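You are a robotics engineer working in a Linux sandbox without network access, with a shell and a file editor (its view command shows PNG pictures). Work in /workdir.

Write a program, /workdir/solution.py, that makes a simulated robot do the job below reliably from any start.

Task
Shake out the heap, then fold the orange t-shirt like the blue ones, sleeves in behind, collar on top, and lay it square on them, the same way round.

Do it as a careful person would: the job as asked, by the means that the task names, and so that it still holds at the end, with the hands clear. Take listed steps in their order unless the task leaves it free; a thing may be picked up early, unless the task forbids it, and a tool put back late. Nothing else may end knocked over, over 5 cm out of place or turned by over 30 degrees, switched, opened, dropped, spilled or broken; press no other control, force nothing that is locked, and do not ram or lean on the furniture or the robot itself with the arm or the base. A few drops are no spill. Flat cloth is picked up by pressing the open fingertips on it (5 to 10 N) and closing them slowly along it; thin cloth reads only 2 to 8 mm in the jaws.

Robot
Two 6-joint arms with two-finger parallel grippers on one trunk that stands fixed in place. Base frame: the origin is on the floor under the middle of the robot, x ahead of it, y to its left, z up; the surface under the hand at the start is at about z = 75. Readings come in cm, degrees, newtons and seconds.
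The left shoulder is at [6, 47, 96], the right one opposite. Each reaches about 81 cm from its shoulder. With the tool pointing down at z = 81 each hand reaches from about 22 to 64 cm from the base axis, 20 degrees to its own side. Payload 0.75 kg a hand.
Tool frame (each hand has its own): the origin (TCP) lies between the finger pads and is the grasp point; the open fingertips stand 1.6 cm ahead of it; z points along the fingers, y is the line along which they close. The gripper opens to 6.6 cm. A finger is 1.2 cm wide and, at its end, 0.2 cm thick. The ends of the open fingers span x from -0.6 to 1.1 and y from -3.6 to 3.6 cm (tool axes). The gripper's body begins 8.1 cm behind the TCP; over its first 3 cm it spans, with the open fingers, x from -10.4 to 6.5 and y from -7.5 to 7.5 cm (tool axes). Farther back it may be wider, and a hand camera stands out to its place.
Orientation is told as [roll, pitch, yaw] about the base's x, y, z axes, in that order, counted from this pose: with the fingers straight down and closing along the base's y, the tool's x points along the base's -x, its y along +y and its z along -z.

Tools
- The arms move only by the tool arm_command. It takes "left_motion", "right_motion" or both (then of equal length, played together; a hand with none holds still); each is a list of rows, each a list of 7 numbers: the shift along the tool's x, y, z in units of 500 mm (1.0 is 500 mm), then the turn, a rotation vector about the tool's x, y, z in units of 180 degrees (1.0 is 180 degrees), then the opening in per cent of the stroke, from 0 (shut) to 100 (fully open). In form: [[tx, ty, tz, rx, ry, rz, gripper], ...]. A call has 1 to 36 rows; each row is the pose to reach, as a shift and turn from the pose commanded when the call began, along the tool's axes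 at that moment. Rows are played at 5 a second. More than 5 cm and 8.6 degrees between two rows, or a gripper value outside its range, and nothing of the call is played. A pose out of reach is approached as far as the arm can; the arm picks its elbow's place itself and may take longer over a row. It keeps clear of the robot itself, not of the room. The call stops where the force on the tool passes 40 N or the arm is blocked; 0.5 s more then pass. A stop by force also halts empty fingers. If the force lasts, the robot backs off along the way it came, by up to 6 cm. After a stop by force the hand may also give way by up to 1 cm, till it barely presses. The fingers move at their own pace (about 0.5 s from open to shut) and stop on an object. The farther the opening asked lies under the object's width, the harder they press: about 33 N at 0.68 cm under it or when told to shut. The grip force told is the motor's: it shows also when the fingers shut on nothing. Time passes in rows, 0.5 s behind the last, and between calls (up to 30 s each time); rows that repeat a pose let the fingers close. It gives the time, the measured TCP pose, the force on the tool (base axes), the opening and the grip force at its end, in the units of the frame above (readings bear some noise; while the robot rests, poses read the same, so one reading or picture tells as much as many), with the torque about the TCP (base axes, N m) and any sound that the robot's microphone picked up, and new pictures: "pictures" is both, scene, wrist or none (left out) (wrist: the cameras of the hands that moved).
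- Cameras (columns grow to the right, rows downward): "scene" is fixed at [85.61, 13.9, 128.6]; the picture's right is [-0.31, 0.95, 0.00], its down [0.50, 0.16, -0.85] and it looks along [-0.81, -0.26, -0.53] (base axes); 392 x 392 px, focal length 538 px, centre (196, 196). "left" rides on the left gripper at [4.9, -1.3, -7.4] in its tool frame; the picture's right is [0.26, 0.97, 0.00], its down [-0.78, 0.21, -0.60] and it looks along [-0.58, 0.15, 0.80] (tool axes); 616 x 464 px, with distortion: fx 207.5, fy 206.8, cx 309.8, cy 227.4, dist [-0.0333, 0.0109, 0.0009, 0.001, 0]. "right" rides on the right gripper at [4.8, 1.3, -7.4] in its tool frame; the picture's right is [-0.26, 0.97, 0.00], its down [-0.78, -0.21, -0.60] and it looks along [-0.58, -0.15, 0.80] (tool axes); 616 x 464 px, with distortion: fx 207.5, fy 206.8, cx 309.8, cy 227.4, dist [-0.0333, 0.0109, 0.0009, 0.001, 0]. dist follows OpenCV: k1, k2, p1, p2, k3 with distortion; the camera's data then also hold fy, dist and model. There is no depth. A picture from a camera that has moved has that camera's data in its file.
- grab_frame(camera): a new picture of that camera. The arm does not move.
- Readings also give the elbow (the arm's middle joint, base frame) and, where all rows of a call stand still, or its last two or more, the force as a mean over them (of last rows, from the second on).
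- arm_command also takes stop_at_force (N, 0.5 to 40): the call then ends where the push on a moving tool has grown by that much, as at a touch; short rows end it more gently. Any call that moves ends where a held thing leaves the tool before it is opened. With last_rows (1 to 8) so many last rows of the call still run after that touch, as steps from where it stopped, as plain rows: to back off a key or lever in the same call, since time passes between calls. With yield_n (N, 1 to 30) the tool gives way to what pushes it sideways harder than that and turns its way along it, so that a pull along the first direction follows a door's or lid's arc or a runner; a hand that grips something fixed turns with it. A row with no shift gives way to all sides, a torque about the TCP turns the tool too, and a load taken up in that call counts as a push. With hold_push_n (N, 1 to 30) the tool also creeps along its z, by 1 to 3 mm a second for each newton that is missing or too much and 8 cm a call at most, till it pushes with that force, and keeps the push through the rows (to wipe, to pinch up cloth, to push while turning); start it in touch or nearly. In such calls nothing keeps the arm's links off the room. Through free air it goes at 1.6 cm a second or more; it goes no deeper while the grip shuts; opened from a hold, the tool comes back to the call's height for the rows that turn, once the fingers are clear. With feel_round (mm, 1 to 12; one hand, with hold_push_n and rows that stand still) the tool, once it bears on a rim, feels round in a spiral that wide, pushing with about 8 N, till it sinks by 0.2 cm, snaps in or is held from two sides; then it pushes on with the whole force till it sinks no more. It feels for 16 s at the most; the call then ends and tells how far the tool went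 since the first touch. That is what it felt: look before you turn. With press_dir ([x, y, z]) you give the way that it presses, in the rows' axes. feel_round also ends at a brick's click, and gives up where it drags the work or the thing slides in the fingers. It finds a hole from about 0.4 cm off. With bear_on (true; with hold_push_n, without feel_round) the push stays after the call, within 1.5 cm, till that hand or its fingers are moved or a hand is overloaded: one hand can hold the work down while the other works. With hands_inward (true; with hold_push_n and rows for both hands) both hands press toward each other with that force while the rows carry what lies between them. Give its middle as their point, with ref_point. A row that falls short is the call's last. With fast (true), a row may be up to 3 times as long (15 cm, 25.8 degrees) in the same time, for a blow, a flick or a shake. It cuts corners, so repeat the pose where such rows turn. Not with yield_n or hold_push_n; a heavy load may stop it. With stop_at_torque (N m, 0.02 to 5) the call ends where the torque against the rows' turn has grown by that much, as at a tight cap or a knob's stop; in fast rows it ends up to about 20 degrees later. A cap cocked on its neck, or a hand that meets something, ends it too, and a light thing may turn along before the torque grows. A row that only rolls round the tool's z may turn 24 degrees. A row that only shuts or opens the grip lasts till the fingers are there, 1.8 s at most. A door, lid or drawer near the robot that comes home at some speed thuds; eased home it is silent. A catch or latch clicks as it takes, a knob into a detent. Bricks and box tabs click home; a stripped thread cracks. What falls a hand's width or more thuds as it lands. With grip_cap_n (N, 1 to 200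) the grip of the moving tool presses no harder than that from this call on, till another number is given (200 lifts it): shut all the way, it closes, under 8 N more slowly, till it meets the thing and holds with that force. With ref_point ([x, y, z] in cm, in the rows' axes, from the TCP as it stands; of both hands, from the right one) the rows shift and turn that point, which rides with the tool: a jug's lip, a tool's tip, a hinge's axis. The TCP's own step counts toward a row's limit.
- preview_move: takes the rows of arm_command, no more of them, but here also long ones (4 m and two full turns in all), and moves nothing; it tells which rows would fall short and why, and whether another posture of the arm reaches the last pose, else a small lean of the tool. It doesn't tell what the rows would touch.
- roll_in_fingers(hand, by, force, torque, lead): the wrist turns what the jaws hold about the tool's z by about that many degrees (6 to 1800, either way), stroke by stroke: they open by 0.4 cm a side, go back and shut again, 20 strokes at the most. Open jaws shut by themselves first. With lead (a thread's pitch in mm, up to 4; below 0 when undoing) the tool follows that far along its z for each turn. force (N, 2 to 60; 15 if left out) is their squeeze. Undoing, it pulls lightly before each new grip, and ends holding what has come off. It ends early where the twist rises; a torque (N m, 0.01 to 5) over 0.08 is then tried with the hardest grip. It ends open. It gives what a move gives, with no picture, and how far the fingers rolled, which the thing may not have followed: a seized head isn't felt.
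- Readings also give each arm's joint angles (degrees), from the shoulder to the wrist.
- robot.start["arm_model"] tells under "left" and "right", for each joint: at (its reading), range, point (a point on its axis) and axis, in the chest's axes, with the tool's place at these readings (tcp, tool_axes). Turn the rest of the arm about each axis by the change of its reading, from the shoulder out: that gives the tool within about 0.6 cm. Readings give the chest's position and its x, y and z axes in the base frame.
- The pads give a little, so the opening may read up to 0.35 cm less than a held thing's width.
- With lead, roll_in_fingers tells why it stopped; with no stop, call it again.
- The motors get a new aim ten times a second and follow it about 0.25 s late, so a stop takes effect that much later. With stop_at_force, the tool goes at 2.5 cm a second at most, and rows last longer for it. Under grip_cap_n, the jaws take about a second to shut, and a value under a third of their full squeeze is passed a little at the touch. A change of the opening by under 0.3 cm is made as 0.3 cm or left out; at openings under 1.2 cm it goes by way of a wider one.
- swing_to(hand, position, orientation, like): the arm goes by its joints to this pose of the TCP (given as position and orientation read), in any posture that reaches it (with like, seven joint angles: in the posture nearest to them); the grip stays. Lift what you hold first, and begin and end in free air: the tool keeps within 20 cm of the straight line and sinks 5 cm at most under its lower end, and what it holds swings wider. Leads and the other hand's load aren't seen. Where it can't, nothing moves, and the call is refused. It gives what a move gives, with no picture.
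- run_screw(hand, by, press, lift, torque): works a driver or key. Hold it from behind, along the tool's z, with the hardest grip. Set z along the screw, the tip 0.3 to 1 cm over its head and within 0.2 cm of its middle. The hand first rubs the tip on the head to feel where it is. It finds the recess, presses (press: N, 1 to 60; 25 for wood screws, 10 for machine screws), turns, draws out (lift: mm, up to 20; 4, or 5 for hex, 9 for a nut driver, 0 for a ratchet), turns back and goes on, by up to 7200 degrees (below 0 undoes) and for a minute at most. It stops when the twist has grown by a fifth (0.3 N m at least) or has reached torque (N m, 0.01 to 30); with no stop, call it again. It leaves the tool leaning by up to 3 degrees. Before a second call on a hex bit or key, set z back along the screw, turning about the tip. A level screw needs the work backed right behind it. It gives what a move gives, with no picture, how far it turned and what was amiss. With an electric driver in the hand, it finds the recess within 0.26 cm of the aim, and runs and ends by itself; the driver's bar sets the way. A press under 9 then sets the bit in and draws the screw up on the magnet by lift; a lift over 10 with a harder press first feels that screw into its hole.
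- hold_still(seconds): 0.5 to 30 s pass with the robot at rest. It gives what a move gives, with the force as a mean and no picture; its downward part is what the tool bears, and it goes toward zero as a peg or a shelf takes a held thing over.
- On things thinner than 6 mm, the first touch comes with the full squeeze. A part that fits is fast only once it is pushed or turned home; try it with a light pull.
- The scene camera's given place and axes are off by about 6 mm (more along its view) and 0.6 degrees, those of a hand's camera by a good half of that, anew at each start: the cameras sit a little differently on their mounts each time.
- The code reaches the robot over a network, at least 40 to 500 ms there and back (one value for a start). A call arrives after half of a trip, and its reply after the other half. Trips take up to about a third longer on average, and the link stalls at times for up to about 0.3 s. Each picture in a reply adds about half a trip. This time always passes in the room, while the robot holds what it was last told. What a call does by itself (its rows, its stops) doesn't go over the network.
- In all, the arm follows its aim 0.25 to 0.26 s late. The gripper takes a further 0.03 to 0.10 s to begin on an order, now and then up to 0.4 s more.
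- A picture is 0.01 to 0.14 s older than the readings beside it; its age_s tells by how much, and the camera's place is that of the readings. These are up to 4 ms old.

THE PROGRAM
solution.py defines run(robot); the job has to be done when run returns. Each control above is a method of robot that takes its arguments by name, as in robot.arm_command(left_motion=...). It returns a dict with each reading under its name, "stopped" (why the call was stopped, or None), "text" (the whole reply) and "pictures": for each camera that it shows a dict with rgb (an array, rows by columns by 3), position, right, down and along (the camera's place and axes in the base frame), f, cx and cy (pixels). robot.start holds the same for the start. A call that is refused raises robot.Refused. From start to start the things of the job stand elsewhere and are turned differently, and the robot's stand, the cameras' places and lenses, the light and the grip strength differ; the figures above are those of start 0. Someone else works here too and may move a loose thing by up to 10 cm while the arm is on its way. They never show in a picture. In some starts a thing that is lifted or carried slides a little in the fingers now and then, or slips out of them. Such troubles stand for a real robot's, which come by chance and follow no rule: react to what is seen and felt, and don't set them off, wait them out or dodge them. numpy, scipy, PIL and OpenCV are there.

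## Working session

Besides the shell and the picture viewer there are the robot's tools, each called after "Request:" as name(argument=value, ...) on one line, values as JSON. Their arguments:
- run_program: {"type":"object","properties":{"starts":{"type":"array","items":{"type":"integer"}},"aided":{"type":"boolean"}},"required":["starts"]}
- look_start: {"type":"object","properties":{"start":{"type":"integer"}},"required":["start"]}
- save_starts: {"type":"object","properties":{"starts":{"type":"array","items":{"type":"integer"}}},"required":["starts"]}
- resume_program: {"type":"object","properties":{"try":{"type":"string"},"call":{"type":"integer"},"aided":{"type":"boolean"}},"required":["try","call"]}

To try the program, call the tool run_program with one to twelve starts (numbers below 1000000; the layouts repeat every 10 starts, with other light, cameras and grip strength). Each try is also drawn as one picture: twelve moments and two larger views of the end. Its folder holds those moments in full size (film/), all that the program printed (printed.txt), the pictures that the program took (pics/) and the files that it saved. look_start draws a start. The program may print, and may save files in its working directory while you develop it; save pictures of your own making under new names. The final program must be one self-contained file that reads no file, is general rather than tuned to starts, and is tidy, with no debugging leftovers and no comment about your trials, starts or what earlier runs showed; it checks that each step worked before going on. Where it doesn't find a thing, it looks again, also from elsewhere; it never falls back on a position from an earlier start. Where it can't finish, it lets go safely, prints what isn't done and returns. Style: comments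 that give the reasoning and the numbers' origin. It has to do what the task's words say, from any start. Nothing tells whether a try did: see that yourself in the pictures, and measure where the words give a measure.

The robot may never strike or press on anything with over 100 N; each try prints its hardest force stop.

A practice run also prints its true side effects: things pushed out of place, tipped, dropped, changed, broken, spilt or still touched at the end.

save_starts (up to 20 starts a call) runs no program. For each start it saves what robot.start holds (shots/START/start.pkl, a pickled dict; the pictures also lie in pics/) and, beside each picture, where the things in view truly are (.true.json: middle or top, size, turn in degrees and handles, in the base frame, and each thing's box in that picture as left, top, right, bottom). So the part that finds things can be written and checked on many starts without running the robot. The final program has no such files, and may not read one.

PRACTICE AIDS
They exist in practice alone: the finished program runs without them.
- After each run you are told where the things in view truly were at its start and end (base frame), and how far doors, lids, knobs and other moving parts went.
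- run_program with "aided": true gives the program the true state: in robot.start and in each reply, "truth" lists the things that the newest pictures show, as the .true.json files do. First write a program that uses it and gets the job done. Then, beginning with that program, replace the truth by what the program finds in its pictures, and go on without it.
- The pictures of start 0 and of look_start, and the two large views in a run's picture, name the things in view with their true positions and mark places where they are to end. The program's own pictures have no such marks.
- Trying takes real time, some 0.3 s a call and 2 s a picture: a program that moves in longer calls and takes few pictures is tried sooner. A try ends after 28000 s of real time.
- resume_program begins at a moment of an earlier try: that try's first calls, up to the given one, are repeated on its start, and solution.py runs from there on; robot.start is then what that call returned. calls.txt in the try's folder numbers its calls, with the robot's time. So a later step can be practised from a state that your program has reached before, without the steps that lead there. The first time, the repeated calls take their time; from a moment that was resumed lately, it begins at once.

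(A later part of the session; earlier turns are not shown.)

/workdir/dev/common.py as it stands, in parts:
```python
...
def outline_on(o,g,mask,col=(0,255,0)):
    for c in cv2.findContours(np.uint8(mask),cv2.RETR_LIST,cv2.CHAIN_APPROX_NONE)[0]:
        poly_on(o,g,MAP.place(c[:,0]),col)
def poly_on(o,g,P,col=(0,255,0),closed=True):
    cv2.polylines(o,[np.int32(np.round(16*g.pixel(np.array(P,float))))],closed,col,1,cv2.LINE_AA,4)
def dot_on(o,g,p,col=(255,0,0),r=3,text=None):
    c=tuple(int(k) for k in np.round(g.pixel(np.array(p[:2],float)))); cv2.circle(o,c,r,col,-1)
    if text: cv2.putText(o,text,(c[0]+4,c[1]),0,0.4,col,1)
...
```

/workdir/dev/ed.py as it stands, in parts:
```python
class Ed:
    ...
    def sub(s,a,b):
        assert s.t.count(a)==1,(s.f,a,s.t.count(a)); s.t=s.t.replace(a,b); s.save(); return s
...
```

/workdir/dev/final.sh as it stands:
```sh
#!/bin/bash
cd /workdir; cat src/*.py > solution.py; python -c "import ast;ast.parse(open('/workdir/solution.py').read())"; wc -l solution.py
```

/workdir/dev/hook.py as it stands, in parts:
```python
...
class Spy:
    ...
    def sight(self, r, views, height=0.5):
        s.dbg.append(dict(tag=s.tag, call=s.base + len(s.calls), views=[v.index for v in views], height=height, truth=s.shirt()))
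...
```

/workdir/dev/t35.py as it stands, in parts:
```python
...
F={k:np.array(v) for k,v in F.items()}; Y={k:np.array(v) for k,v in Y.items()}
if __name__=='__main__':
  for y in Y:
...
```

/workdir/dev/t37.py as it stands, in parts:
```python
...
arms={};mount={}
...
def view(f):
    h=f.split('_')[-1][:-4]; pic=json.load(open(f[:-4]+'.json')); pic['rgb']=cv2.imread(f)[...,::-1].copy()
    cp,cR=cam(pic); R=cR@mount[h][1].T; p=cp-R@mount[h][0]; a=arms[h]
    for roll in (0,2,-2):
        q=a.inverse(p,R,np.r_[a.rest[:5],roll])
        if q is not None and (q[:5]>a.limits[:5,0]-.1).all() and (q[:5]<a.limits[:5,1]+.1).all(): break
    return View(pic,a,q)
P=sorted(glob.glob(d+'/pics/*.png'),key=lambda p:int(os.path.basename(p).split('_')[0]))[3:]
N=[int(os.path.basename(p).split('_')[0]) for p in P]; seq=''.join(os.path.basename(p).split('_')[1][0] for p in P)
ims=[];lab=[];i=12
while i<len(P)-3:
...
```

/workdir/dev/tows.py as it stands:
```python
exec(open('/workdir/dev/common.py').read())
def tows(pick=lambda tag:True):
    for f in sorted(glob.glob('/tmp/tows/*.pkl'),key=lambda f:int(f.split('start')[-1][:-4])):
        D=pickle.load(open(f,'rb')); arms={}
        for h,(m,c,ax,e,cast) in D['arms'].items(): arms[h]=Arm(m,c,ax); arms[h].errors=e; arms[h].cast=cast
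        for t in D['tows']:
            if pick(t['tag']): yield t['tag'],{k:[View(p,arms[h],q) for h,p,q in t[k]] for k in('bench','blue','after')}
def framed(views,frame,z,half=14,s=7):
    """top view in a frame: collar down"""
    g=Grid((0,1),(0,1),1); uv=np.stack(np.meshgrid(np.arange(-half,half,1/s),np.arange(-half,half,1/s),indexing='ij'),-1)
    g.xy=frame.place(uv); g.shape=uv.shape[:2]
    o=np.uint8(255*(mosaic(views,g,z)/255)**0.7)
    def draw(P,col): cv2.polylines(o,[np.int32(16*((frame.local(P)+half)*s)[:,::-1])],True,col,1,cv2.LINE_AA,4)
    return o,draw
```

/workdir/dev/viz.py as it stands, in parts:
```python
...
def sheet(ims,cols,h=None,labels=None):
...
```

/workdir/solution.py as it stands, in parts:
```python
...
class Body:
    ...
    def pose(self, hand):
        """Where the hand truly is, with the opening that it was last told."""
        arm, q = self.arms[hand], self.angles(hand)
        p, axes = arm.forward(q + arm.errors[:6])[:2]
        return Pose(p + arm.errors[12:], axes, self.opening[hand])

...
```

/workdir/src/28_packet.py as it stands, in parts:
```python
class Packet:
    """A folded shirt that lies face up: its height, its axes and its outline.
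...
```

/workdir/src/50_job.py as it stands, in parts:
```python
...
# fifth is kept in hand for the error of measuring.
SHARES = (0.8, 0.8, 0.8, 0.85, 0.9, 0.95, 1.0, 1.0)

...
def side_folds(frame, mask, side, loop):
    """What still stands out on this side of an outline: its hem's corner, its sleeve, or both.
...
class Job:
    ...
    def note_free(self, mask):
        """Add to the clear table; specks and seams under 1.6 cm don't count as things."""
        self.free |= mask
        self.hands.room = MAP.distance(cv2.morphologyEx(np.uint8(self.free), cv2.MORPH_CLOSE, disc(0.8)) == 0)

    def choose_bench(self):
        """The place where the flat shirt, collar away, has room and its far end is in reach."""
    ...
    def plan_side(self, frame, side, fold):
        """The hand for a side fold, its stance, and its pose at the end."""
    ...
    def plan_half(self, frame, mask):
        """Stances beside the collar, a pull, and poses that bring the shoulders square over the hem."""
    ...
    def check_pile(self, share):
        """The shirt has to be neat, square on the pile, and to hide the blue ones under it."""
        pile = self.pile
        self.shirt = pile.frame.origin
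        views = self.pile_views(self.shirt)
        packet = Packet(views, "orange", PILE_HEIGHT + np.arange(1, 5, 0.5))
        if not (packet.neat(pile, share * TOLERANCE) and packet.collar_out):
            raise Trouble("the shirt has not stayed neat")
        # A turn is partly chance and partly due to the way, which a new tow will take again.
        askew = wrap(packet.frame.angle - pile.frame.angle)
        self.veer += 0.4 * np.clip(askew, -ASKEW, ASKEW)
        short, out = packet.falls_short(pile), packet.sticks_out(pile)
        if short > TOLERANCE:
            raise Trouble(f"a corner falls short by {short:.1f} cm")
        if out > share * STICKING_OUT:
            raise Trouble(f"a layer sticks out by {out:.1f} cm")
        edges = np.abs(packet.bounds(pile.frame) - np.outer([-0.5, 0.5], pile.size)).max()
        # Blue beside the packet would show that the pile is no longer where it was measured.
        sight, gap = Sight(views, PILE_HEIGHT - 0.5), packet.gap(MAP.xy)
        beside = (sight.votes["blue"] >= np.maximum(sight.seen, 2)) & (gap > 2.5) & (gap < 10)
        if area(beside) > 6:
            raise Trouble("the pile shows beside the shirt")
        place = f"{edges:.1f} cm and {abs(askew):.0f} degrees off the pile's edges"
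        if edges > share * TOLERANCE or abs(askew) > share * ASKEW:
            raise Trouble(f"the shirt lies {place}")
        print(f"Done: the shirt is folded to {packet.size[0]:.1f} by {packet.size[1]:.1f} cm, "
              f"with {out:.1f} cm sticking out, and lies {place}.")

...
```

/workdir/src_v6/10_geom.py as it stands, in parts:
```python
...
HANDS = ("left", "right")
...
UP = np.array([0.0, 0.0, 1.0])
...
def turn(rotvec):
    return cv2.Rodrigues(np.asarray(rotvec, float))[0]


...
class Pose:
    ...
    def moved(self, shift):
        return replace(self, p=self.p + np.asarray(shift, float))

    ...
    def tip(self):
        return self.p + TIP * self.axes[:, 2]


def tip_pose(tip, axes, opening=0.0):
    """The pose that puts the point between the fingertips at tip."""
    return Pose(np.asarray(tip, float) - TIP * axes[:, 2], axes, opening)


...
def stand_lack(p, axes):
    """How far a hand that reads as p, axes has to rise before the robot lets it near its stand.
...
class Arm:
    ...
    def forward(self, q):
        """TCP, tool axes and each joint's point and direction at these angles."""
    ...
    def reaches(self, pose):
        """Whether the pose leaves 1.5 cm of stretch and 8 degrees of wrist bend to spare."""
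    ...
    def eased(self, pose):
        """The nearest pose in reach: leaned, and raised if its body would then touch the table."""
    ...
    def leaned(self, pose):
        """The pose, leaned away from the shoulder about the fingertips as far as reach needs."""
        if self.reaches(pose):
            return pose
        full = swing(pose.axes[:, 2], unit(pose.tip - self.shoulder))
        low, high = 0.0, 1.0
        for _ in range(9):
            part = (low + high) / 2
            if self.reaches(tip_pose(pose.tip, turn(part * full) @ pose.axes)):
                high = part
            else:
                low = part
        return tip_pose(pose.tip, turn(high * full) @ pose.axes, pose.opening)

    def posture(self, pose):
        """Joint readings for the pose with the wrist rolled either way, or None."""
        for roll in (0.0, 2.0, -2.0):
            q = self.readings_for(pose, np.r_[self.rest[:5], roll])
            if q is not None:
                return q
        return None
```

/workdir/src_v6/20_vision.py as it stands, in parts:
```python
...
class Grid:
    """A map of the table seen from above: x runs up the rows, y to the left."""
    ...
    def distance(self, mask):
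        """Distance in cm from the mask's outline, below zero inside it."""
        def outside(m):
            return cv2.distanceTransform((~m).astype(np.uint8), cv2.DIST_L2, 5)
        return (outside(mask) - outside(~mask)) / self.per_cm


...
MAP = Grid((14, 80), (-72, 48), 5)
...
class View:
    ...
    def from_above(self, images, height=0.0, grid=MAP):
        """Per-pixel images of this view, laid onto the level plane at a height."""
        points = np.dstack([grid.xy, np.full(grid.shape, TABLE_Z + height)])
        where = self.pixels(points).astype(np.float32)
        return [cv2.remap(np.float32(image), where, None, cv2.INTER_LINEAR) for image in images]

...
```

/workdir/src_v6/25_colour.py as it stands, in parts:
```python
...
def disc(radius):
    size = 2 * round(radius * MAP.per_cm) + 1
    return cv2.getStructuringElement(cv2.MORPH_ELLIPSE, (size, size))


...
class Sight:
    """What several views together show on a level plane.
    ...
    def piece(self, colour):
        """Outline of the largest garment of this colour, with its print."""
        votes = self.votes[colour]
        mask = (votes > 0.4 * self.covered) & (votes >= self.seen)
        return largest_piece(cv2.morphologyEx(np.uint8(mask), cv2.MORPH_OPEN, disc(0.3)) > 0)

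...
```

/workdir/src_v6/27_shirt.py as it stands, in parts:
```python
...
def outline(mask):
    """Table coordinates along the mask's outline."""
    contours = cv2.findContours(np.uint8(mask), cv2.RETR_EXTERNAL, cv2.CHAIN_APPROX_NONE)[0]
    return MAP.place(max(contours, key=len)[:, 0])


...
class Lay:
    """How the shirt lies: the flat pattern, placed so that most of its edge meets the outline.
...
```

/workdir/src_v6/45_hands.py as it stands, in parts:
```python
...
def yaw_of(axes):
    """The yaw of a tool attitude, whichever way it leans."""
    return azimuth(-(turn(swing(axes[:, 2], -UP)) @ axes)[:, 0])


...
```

View /workdir/pics/a.png

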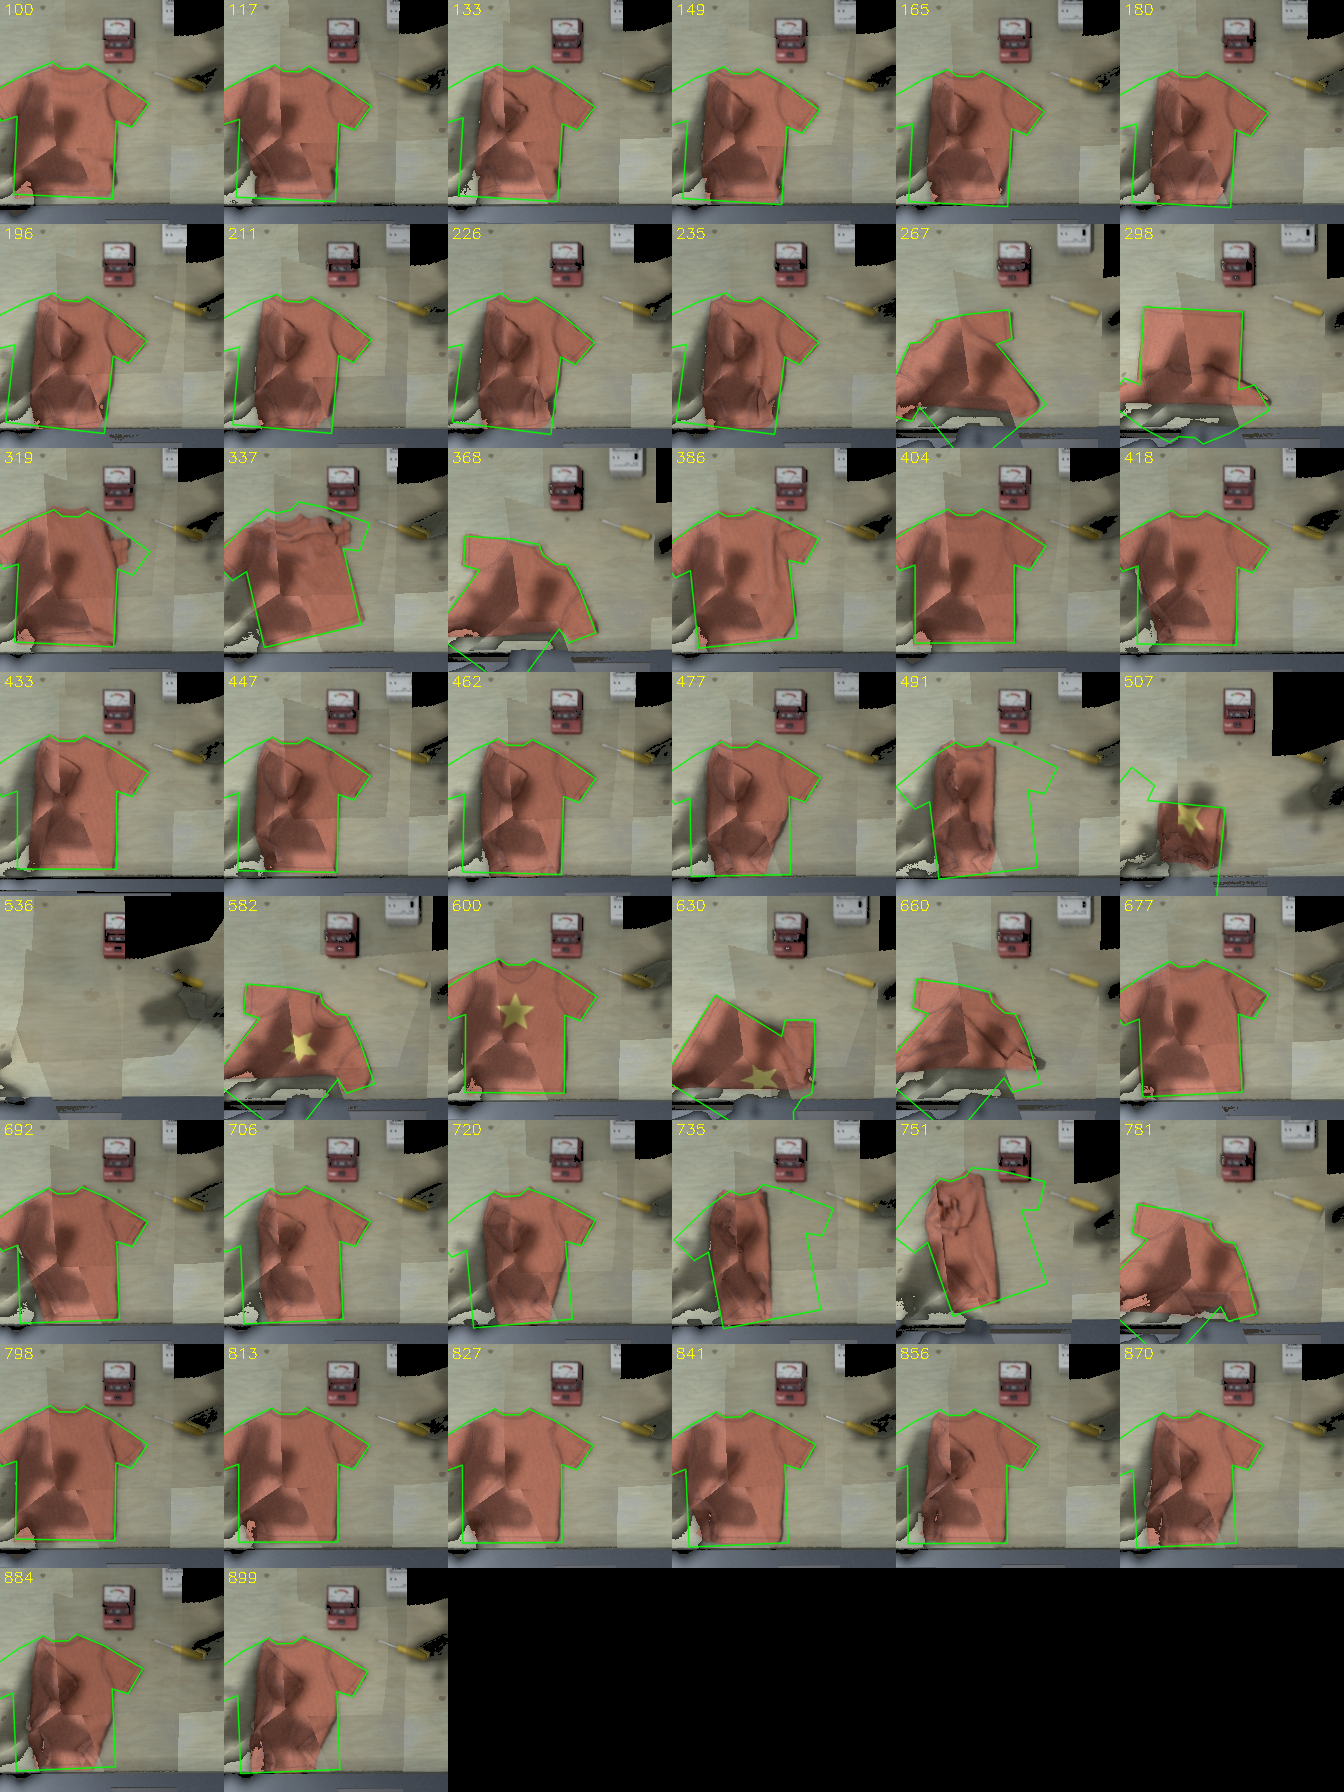

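```bash
cd /workdir; cat > dev/t42.py <<'EOF'
import sys
sys.argv=['x','061_start119','0','0']
exec(open('/workdir/dev/t37.py').read().split('ims=[];lab=[];i=12')[0])
class Rb:
    start=st; Refused=KeyError
job=Job(Rb()); H=job.hands; H.arms=arms
V=[view(f) for f in P[:12]]; sight=Sight(V,1.0); shirt=sight.piece('orange'); spill=np.uint8((sight.votes["orange"]>0)&(MAP.distance(shirt)<6))
job.free=np.zeros(MAP.shape,bool); job.note_free(sight.bare|(cv2.dilate(spill|shirt,disc(1))>0)); job.choose_bench()
job.pile=Packet([view(f) for f in P[12:15]],'blue',np.arange(3,4.6,.5)); print('bench',job.bench)
def survey(n): i=N.index(n); return Sight([view(f) for f in P[i:i+4]])
def show(h,p):
    a=arms[h]; e=a.eased(p); q=a.posture(e)
    return '%s tip %s yaw %.0f lean %.0f reach %d eased lean %.0f q %s'%(h,p.tip.round(1),yaw_of(p.axes),np.degrees(np.arccos(-p.axes[2,2])),a.reaches(p),np.degrees(np.arccos(-e.axes[2,2])),None if q is None else np.degrees(q).round())
if __name__=='__main__':
    print(np.degrees(arms['left'].limits).round().T)
    for l,m in ((677,735),(404,491)):
        lay=Lay(survey(l)); stances,pull,lands=job.plan_half(lay.frame,survey(m).piece('orange')); print('pull',pull)
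        for h in HANDS:
            p,inw=stances[h]; held=p.moved(np.r_[0.2*p.opening*inw,0])
            for x in (p,held.moved(3*UP),held.moved(3*UP+pull/2),held.moved(3*UP+pull),lands[h]): print('  ',show(h,x))
    for l,ms in ((100,(100,133,149,165,180)),(798,(798,813,827,856,870,884)),(677,(677,706))):
        lay=Lay(survey(l))
        for m in ms:
            mask=survey(m).piece('orange'); side,fold=[(s,f) for s,loop in job.sides for f in side_folds(lay.frame,mask,s,loop)][0]
            h,stance,last=job.plan_side(lay.frame,side,fold); a=arms[h]; q=a.posture(a.eased(last))
            print(m,side,fold.round(1).tolist(),show(h,stance[0]),'lack at end %.1f'%stand_lack(*a.forward(q)[:2]))
EOF
python dev/t42.py
```

```text
bench [ 37. -11.]
[[-175. -104.    2. -175. -105. -175.]
 [ 175.   70.  178.  175.  126.  175.]]
pull [ 3.5  -0.17  0.  ]
   left tip [51.2 -6.2 75. ] yaw -78 lean 40 reach 1 eased lean 40 q [ 43.  68.  41.  33.  44. -55.]
   left tip [50.2 -6.4 78. ] yaw -78 lean 40 reach 1 eased lean 40 q [ 44.  63.  46.  32.  44. -54.]
   left tip [52.  -6.5 78. ] yaw -78 lean 40 reach 1 eased lean 40 q [ 43.  68.  36.  30.  49. -51.]
   left tip [53.7 -6.6 78. ] yaw -78 lean 40 reach 0 eased lean 42 q None
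   left tip [24.  -4.5 80. ] yaw -78 lean 30 reach 1 eased lean 30 q [ 68.  33.  98.  12.  24. -21.]
   right tip [ 48.6 -17.   75. ] yaw 87 lean 35 reach 1 eased lean 35 q [  25.   43.   94.   50.   40. -103.]
   right tip [ 47.5 -17.   78. ] yaw 87 lean 35 reach 1 eased lean 35 q [  25.   37.   97.   48.   41. -100.]
   right tip [ 49.3 -17.   78. ] yaw 87 lean 35 reach 1 eased lean 35 q [ 24.  39.  92.  45.  43. -98.]
   right tip [ 51.  -17.1  78. ] yaw 87 lean 35 reach 1 eased lean 35 q [ 23.  42.  88.  43.  45. -96.]
   right tip [ 25.6 -15.9  78. ] yaw 97 lean 30 reach 1 eased lean 30 q [  46.   18.  133.   66.   25. -114.]
pull [ 3.5  -0.01  0.  ]
   left tip [50.7 -5.3 75. ] yaw -75 lean 35 reach 1 eased lean 35 q [ 44.  67.  42.  25.  46. -46.]
   left tip [49.6 -5.6 78. ] yaw -75 lean 35 reach 1 eased lean 35 q [ 45.  62.  46.  24.  47. -45.]
   left tip [51.4 -5.6 78. ] yaw -75 lean 35 reach 1 eased lean 35 q [ 44.  66.  37.  23.  51. -43.]
   left tip [53.1 -5.6 78. ] yaw -75 lean 35 reach 0 eased lean 37 q [ 43.  69.  33.  23.  51. -44.]
   left tip [24.2 -5.3 79. ] yaw -71 lean 34 reach 1 eased lean 34 q [ 65.  36.  96.  41.  26. -42.]
   right tip [ 49.6 -16.7  75. ] yaw 90 lean 30 reach 1 eased lean 30 q [ 26.  44.  87.  38.  43. -93.]
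   right tip [ 48.6 -16.7  78. ] yaw 90 lean 30 reach 1 eased lean 30 q [ 26.  39.  90.  37.  44. -91.]
   right tip [ 50.3 -16.7  78. ] yaw 90 lean 30 reach 1 eased lean 30 q [ 25.  41.  86.  35.  47. -90.]
   right tip [ 52.1 -16.7  78. ] yaw 90 lean 30 reach 1 eased lean 30 q [ 25.  44.  80.  34.  49. -88.]
   right tip [ 25.2 -17.1  78. ] yaw 100 lean 30 reach 1 eased lean 30 q [  45.   17.  135.   65.   27. -118.]
100 -1 [[24.2, -24.6], [25.3, -16.9]] right tip [ 24.2 -23.9  75. ] yaw 3 lean 10 reach 1 eased lean 10 q [ 49.  22. 127.   8.  39.  37.] lack at end 0.0
133 1 [[25.2, -0.2], [27.0, -6.8]] right tip [25.2 -0.9 75. ] yaw 3 lean 5 reach 1 eased lean 5 q [67. 46. 77.  1. 60. 62.] lack at end 0.0
149 1 [[22.6, -0.8], [24.4, -7.0]] right tip [22.6 -1.5 75. ] yaw 3 lean 20 reach 1 eased lean 20 q [64. 49. 74. 15. 69. 53.] lack at end 0.0
165 1 [[22.2, -1.4], [24.0, -7.0]] right tip [22.2 -2.1 75. ] yaw 3 lean 20 reach 1 eased lean 20 q [64. 48. 76. 15. 68. 53.] lack at end 0.0
180 1 [[25.4, -1.2], [27.2, -6.8]] right tip [25.4 -1.9 75. ] yaw 3 lean 5 reach 1 eased lean 5 q [67. 45. 80.  1. 58. 61.] lack at end 0.0
798 -1 [[24.4, -24.2], [25.8, -16.5]] right tip [ 24.4 -23.5  75. ] yaw 1 lean 10 reach 1 eased lean 10 q [ 49.  22. 127.   8.  39.  39.] lack at end 0.0
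813 -1 [[25.0, -23.0], [26.4, -16.5]] right tip [ 25.  -22.3  75. ] yaw 1 lean 5 reach 1 eased lean 5 q [ 52.  22. 126.   3.  36.  46.] lack at end 0.0
827 -1 [[26.6, -23.0], [28.0, -16.5]] right tip [ 26.6 -22.3  75. ] yaw 1 lean 0 reach 1 eased lean 0 q [ 52.  21. 127.  -4.  32.  52.] lack at end 0.0
856 -1 [[26.0, -21.2], [27.4, -16.5]] right tip [ 26.  -20.5  75. ] yaw 1 lean 0 reach 1 eased lean 0 q [ 55.  22. 124.  -4.  33.  55.] lack at end 0.0
870 -1 [[23.4, -21.0], [24.8, -16.6]] right tip [ 23.4 -20.3  75. ] yaw 1 lean 15 reach 1 eased lean 15 q [ 51.  26. 120.  12.  46.  39.] lack at end 0.0
884 1 [[23.2, -3.2], [24.8, -6.6]] right tip [23.2 -3.9 75. ] yaw 1 lean 15 reach 1 eased lean 15 q [64. 43. 84. 11. 61. 55.] lack at end 0.0
677 -1 [[21.4, -22.6], [23.3, -14.9]] right tip [ 21.4 -21.9  75. ] yaw -3 lean 20 reach 1 eased lean 20 q [ 49.  25. 124.  18.  47.  36.] lack at end 0.0
706 1 [[24.4, 1.6], [25.6, -5.0]] left tip [24.4  0.9 75. ] yaw -3 lean 5 reach 1 eased lean 5 q [66. 46. 77.  5. 63. 60.] lack at end 0.0
```

```bash
cd /workdir; cat > dev/t43.py <<'EOF'
__name__='x'
exec(open('/workdir/dev/t42.py').read())
print({h:np.degrees(a.errors[:6]).round(1) for h,a in arms.items()},{h:a.errors[12:] for h,a in arms.items()})
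ims=[];lab=[]
for l,ms in ((100,(133,149,165)),(798,(798,813,827))):
    lay=Lay(survey(l))
    for m in ms:
        S=survey(m); mask=S.piece('orange'); side,fold=[(s,f) for s,loop in job.sides for f in side_folds(lay.frame,mask,s,loop)][0]
        h,(p,d),last=job.plan_side(lay.frame,side,fold)
        if m==ms[0]: c=fold[0]
        g=Grid((c[0]-8,c[0]+9),(c[1]-9,c[1]+9),14)
        for v in (S.views[1],S.views[2] if side>0 else S.views[3]):
            o=np.uint8(255*(np.clip(v.from_above([v.rgb],0.3,g)[0],0,255)/255)**.6)[...,::-1].copy(); outline_on(o,g,mask); poly_on(o,g,[p.tip[:2]-d*1.75,p.tip[:2]+d*1.75],(255,0,0)); dot_on(o,g,fold[1]); ims.append(o); lab.append(str(m))
for tag,W in tows(lambda t:t=='118#1'):
    pile=Packet(W['blue'],'blue',np.arange(3,4.6,.5)); p=Packet(W['after'],'orange',4+np.arange(1,5,.5))
    for v in W['after']:
        o,draw=framed([v],pile.frame,p.top-.5,12,10); draw(outline(pile.mask),(255,255,0)); draw(outline(p.mask),(0,255,0)); ims.append(cv2.resize(o,ims[0].shape[1::-1])); lab.append('118')
cv2.imwrite('/workdir/pics/a.png',sheet(ims,6,labels=lab))
EOF
python dev/t43.py
```

```text
bench [ 37. -11.]
{'left': array([ 0.1,  0.2, -0.2,  0.6, -3.2,  0.6]), 'right': array([-1.3, -0.1,  0.3,  3.8, -0.3, -1.9])} {'left': array([-0.38,  0.22,  0.12]), 'right': array([ 0.38, -0.22,  0.26])}
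```

View /workdir/pics/a.png

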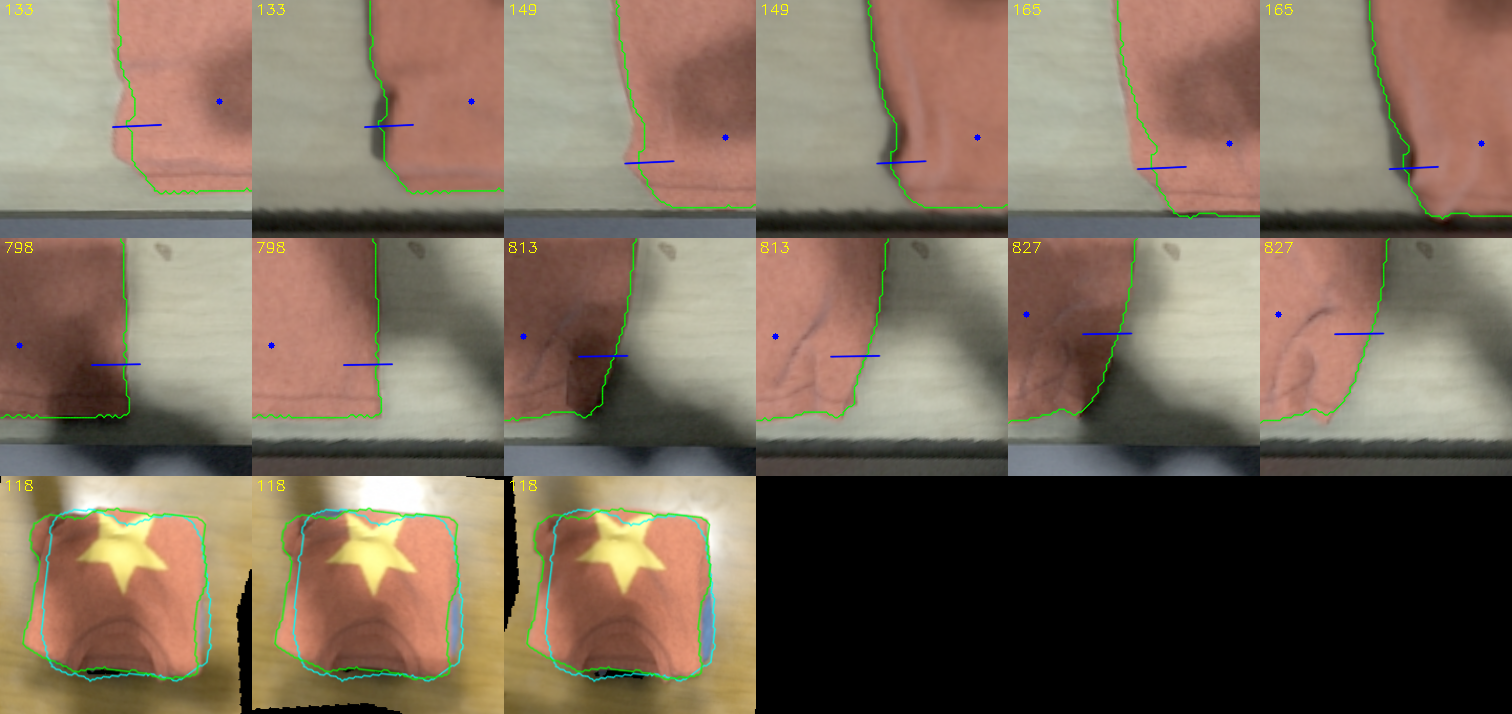

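```bash
cd /workdir; cp -r src src_v7; python - <<'EOF'
exec(open('/workdir/dev/ed.py').read())
Ed('src/10_geom.py').sub('''        return tip_pose(pose.tip, turn(high * full) @ pose.axes, pose.opening)
''','''        # The estimate of reach leaves out the arm's errors, some 0.6 cm; 2 degrees make up for them.
        high = min(1.0, high + np.radians(2) / np.linalg.norm(full))
        return tip_pose(pose.tip, turn(high * full) @ pose.axes, pose.opening)
''')
Ed('src/50_job.py').sub('''SHARES = (0.8, 0.8, 0.8, 0.85, 0.9, 0.95, 1.0, 1.0)''','''SHARES = (0.8, 0.8, 0.8, 0.85, 0.9, 0.9, 0.95, 0.95, 1.0, 1.0, 1.0, 1.0)''')
EOF
python dev/t42.py | sed -n 4,12p; dev/final.sh; python dev/unused.py; python -B -c "import solution"; awk 'length>110' solution.py; diff dev/final_060.py solution.py; cp solution.py dev/final_062.py
```

```text
pull [ 3.5  -0.17  0.  ]
   left tip [51.2 -6.2 75. ] yaw -78 lean 40 reach 1 eased lean 40 q [ 43.  68.  41.  33.  44. -55.]
   left tip [50.2 -6.4 78. ] yaw -78 lean 40 reach 1 eased lean 40 q [ 44.  63.  46.  32.  44. -54.]
   left tip [52.  -6.5 78. ] yaw -78 lean 40 reach 1 eased lean 40 q [ 43.  68.  36.  30.  49. -51.]
   left tip [53.7 -6.6 78. ] yaw -78 lean 40 reach 0 eased lean 44 q [ 42.  68.  38.  33.  42. -55.]
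   left tip [24.  -4.5 80. ] yaw -78 lean 30 reach 1 eased lean 30 q [ 68.  33.  98.  12.  24. -21.]
   right tip [ 48.6 -17.   75. ] yaw 87 lean 35 reach 1 eased lean 35 q [  25.   43.   94.   50.   40. -103.]
   right tip [ 47.5 -17.   78. ] yaw 87 lean 35 reach 1 eased lean 35 q [  25.   37.   97.   48.   41. -100.]
   right tip [ 49.3 -17.   78. ] yaw 87 lean 35 reach 1 eased lean 35 q [ 24.  39.  92.  45.  43. -98.]
1727 solution.py
unused def run
250a251,252
>         # The estimate of reach leaves out the arm's errors, some 0.6 cm; 2 degrees make up for them.
>         high = min(1.0, high + np.radians(2) / np.linalg.norm(full))
1176c1178
< SHARES = (0.8, 0.8, 0.8, 0.85, 0.9, 0.95, 1.0, 1.0)
---
> SHARES = (0.8, 0.8, 0.8, 0.85, 0.9, 0.9, 0.95, 0.95, 1.0, 1.0, 1.0, 1.0)
```

```bash
cd /workdir; python - <<'EOF'
exec(open('/workdir/dev/ed.py').read())
Ed('src/50_job.py').sub('''        # A turn is partly chance and partly due to the way, which a new tow will take again.
''','''        # Some two fifths of a turn are due to the way, which a new tow takes again; the rest is chance.
''')
EOF
dev/final.sh; python -B -c "import solution"; awk 'length>110' solution.py; grep -n -i -E '#.*(start [0-9]|trial|earlier run|debug|todo)|open\(|pickle' solution.py; cp solution.py dev/final_062.py
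```

```text
1727 solution.py
```

Request:
run_program(starts=[129,120,121,122,123], aided=false)

```text
start 129: the program ran to its end; ended at 3697 s after 1930 calls; force stops 2, the hardest at 40 N; side effects: none; picture: runs/063_start129/film.png
truly, at the start (base frame, cm): orange t-shirt middle [36.6, -18.4, 77.1], its own corners (two of the hem, then the upper outer ends) [[29.4, -25.4, 75.2], [34.6, -24.7, 77.1], [44.7, -27.7, 75.3], [34.2, -8.8, 75.1]], the middle of its top edge [44.7, -22.6, 75.8], 27% lying open; folded blue t-shirt middle [32.3, -52.3, 78.0], turned -81.0 degrees; folded blue t-shirt middle [32.3, -52.7, 76.0], turned -84.0 degrees; test button middle [55.0, 2.0, 77.0], slid to -0.0 (shut 0.0, open 0.3); screwdriver middle [49.2, 16.3, 75.8], turned -70.0 degrees; battery tester middle [59.0, 2.0, 76.5], turned -90.0 degrees
truly, at the end (base frame, cm): orange t-shirt middle [31.8, -50.5, 80.4], its own corners (two of the hem, then the upper outer ends) [[35.1, -47.8, 80.3], [40.2, -53.6, 79.1], [34.0, -46.7, 80.1], [35.8, -52.7, 80.7]], the middle of its top edge [40.4, -47.9, 79.1], 29% lying open; folded blue t-shirt middle [31.9, -50.7, 78.0], turned -73.0 degrees; duster middle [49.0, 38.0, 75.3], its own corners [[40.4, 44.5, 75.1], [40.4, 43.9, 75.3], [40.8, 44.0, 75.4], [41.2, 44.4, 75.6]], 27% lying open; screwdriver middle [49.2, 16.3, 75.8], turned -70.0 degrees
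truly, parts that move: test button slides from 0 (shut) to 3 (open) mm: -0 at the start, -0 to -0 on the way, -0 at the end; green box lid turns from 0 (shut) to 115 (open) degrees: -0 at the start, -0 to -0 on the way, -0 at the end; charger switch slides from 0 (shut) to 14 (open) mm: 0 at the start, 0 to 0 on the way, 0 at the end; front charger spring slides from 0 (shut) to 3 (open) mm: -0 at the start, -0 to -0 on the way, -0 at the end; back charger spring slides from 0 (shut) to 3 (open) mm: -0 at the start, -0 to -0 on the way, -0 at the end; tester needle turns from 0 (shut) to 85 (open) degrees: 0 at the start, 0 to 0 on the way, 0 at the end; tester spring slides from 0 (shut) to 3 (open) mm: -0 at the start, -0 to -0 on the way, -0 at the end
Trying again: a layer sticks out by 1.2 cm.
Trying again: the left hand cannot reach [52. -5. 78.].
Trying again: a layer sticks out by 1.3 cm.
Trying again: a pinch caught no cloth.
Trying again: the left hand cannot reach [52. -5. 78.].
Trying again: a layer sticks out by 1.7 cm.
Trying again: the left hand cannot reach [53. -6. 78.].
Trying again: a layer sticks out by 1.6 cm.
Trying again: the left hand cannot reach [53. -6. 78.].
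Done: the shirt is folded to 17.2 by 17.2 cm, with 1.4 cm sticking out, and lies 1.0 cm and 1 degrees off the pile's edges.

start 120: the program ran to its end; ended at 1057 s after 540 calls; force stops 0; side effects: none; picture: runs/063_start120/film.png
truly, at the start (base frame, cm): orange t-shirt middle [41.2, -8.8, 77.1], its own corners (two of the hem, then the upper outer ends) [[38.5, -18.5, 75.2], [42.6, -15.2, 77.1], [52.8, -12.7, 75.3], [34.2, -1.7, 75.1]], the middle of its top edge [50.3, -8.3, 75.8], 27% lying open; folded blue t-shirt middle [42.1, -44.4, 78.0], turned -102.0 degrees; folded blue t-shirt middle [41.6, -46.0, 76.0], turned -105.0 degrees
truly, at the end (base frame, cm): orange t-shirt middle [40.0, -43.9, 80.5], its own corners (two of the hem, then the upper outer ends) [[40.2, -45.1, 79.9], [43.9, -45.8, 80.0], [44.9, -41.9, 80.1], [39.6, -49.3, 80.9]], the middle of its top edge [49.1, -45.9, 79.2], 27% lying open; folded blue t-shirt middle [41.6, -43.7, 78.0], turned -104.0 degrees; folded blue t-shirt middle [41.3, -45.6, 76.0], turned -106.0 degrees; screwdriver middle [59.2, 26.3, 75.8], turned -70.0 degrees
truly, parts that move: charger switch slides from 0 (shut) to 14 (open) mm: 0 at the start, 0 to 0 on the way, 0 at the end; test button slides from 0 (shut) to 3 (open) mm: -0 at the start, -0 to -0 on the way, -0 at the end; green box lid turns from 0 (shut) to 115 (open) degrees: -0 at the start, -0 to -0 on the way, -0 at the end; front charger spring slides from 0 (shut) to 3 (open) mm: -0 at the start, -0 to -0 on the way, -0 at the end; back charger spring slides from 0 (shut) to 3 (open) mm: -0 at the start, -0 to -0 on the way, -0 at the end
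Trying again: a corner falls short by 3.0 cm.
Trying again: a layer sticks out by 1.7 cm.
Trying again: a pinch caught no cloth.
Done: the shirt is folded to 16.8 by 15.2 cm, with 1.2 cm sticking out, and lies 1.0 cm and 1 degrees off the pile's edges.

start 121: the program ran to its end; ended at 3112 s after 1661 calls; force stops 0; side effects: none; picture: runs/063_start121/film.png
truly, at the start (base frame, cm): orange t-shirt middle [41.1, -3.7, 77.1], its own corners (two of the hem, then the upper outer ends) [[35.8, -12.2, 75.2], [40.7, -10.2, 77.1], [51.2, -10.7, 75.3], [36.5, 5.1, 75.1]], the middle of its top edge [50.1, -5.7, 75.8], 27% lying open; folded blue t-shirt middle [42.7, -41.8, 78.0], turned -88.0 degrees; folded blue t-shirt middle [42.5, -42.6, 76.0], turned -91.0 degrees; test button middle [65.0, 12.0, 77.0], slid to -0.0 (shut 0.0, open 0.3); screwdriver middle [59.2, 26.3, 75.8], turned -70.0 degrees; battery tester middle [69.0, 12.0, 76.5], turned -90.0 degrees
truly, at the end (base frame, cm): orange t-shirt middle [43.4, -44.5, 80.5], its own corners (two of the hem, then the upper outer ends) [[46.3, -42.5, 80.3], [46.0, -46.0, 80.2], [47.9, -46.2, 80.2], [46.0, -47.1, 81.4]], the middle of its top edge [52.4, -41.6, 79.1], 30% lying open; folded blue t-shirt middle [43.9, -44.9, 78.0], turned -78.0 degrees; folded blue t-shirt middle [43.8, -44.8, 76.0], turned -83.0 degrees; screwdriver middle [59.2, 26.3, 75.8], turned -70.0 degrees; duster middle [59.0, 48.0, 75.3], its own corners [[50.4, 54.5, 75.1], [50.4, 53.9, 75.3], [50.8, 54.0, 75.4], [51.2, 54.3, 75.6]], 27% lying open
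truly, parts that move: test button slides from 0 (shut) to 3 (open) mm: -0 at the start, -0 to -0 on the way, -0 at the end; charger switch slides from 0 (shut) to 14 (open) mm: 0 at the start, 0 to 0 on the way, 0 at the end; green box lid turns from 0 (shut) to 115 (open) degrees: -0 at the start, -0 to -0 on the way, -0 at the end; front charger spring slides from 0 (shut) to 3 (open) mm: -0 at the start, -0 to -0 on the way, -0 at the end; back charger spring slides from 0 (shut) to 3 (open) mm: -0 at the start, -0 to -0 on the way, -0 at the end
Trying again: the shirt lies 0.8 cm and 10 degrees off the pile's edges.
Trying again: a pinch caught no cloth.
Trying again: a pinch caught no cloth.
Trying again: a pinch caught no cloth.
Trying again: a pinch caught no cloth.
Trying again: the shirt does not come to lie flat.
Trying again: a corner falls short by 2.7 cm.
Trying again: a pinch caught no cloth.
Trying again: the left hand cannot pinch at [23.  9.].
Trying again: the shirt does not come to lie flat.
Trying again: the shirt is not folded neatly.
Trying again: a layer sticks out by 1.9 cm.
Trying again: a layer sticks out by 1.7 cm.
Done: the shirt is folded to 17.4 by 16.0 cm, with 0.9 cm sticking out, and lies 0.8 cm and 2 degrees off the pile's edges.

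start 122: the program ran to its end; ended at 816 s after 411 calls; force stops 0; side effects: none; picture: runs/063_start122/film.png
truly, at the start (base frame, cm): orange t-shirt middle [39.3, 1.2, 77.1], its own corners (two of the hem, then the upper outer ends) [[36.9, -8.6, 75.2], [40.9, -5.2, 77.1], [51.1, -2.4, 75.3], [32.1, 8.1, 75.1]], the middle of its top edge [48.4, 2.0, 75.8], 27% lying open; screwdriver middle [59.2, 36.3, 75.8], turned -70.0 degrees; test button middle [65.0, 22.0, 77.0], slid to -0.0 (shut 0.0, open 0.3); folded blue t-shirt middle [42.5, -31.9, 78.0], turned -89.0 degrees; folded blue t-shirt middle [42.2, -32.8, 76.0], turned -91.0 degrees; battery tester middle [69.0, 22.0, 76.5], turned -90.0 degrees
truly, at the end (base frame, cm): orange t-shirt middle [41.5, -32.1, 80.4], its own corners (two of the hem, then the upper outer ends) [[45.6, -30.2, 79.9], [44.6, -34.4, 79.8], [46.4, -30.6, 79.9], [45.9, -34.9, 80.7]], the middle of its top edge [50.3, -32.5, 79.2], 30% lying open; folded blue t-shirt middle [42.5, -31.9, 78.0], turned -89.0 degrees; folded blue t-shirt middle [42.2, -32.8, 76.0], turned -91.0 degrees; screwdriver middle [59.2, 36.3, 75.8], turned -70.0 degrees
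truly, parts that move: test button slides from 0 (shut) to 3 (open) mm: -0 at the start, -0 to -0 on the way, -0 at the end; tester spring slides from 0 (shut) to 3 (open) mm: -0 at the start, -0 to -0 on the way, -0 at the end; green box lid turns from 0 (shut) to 115 (open) degrees: -0 at the start, -0 to -0 on the way, -0 at the end
Trying again: the shirt lies 1.6 cm and 9 degrees off the pile's edges.
Done: the shirt is folded to 17.2 by 16.7 cm, with 0.9 cm sticking out, and lies 0.8 cm and 2 degrees off the pile's edges.

start 123: the program ran to its end; ended at 709 s after 386 calls; force stops 0; side effects: none; picture: runs/063_start123/film.png
truly, at the start (base frame, cm): orange t-shirt middle [33.4, -1.8, 77.1], its own corners (two of the hem, then the upper outer ends) [[28.3, -10.4, 75.2], [33.1, -8.3, 77.1], [43.6, -8.6, 75.3], [28.6, 6.9, 75.1]], the middle of its top edge [42.4, -3.7, 75.8], 27% lying open; folded blue t-shirt middle [32.2, -45.7, 78.0], turned -82.0 degrees; folded blue t-shirt middle [32.2, -46.1, 76.0], turned -85.0 degrees; test button middle [55.0, 12.0, 77.0], slid to -0.0 (shut 0.0, open 0.3); screwdriver middle [49.2, 26.3, 75.8], turned -70.0 degrees; battery tester middle [59.0, 12.0, 76.5], turned -90.0 degrees
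truly, at the end (base frame, cm): orange t-shirt middle [32.1, -46.3, 80.4], its own corners (two of the hem, then the upper outer ends) [[36.5, -45.4, 79.8], [35.0, -47.6, 79.8], [33.9, -43.8, 80.5], [36.0, -48.9, 80.6]], the middle of its top edge [40.3, -45.6, 79.4], 29% lying open; folded blue t-shirt middle [32.2, -45.7, 78.0], turned -82.0 degrees; folded blue t-shirt middle [32.2, -46.1, 76.0], turned -85.0 degrees; screwdriver middle [49.2, 26.3, 75.8], turned -70.0 degrees; duster middle [49.0, 48.0, 75.3], its own corners [[40.4, 54.5, 75.1], [40.4, 53.9, 75.3], [40.8, 54.0, 75.4], [41.2, 54.3, 75.6]], 27% lying open
truly, parts that move: test button slides from 0 (shut) to 3 (open) mm: -0 at the start, -0 to -0 on the way, -0 at the end; green box lid turns from 0 (shut) to 115 (open) degrees: -0 at the start, -0 to -0 on the way, -0 at the end; charger switch slides from 0 (shut) to 14 (open) mm: 0 at the start, 0 to 0 on the way, 0 at the end; tester needle turns from 0 (shut) to 85 (open) degrees: 0 at the start, 0 to 0 on the way, 0 at the end; tester spring slides from 0 (shut) to 3 (open) mm: -0 at the start, -0 to -0 on the way, -0 at the end
Trying again: a layer sticks out by 1.4 cm.
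Done: the shirt is folded to 16.4 by 16.8 cm, with 1.0 cm sticking out, and lies 1.1 cm and 2 degrees off the pile's edges.
```

```bash
cd /workdir; python dev/fin.py 063 "[-3,-2,-1]" 6 250; grep -n -i -E 'stop|force' runs/063_start129/calls.txt runs/063_start129/printed.txt | head; tail -3 runs/063_start129/calls.txt
```

```text
15
1928 3692.0 s arm_command
1929 3692.3 s grab_frame
1930 3696.7 s arm_command
```

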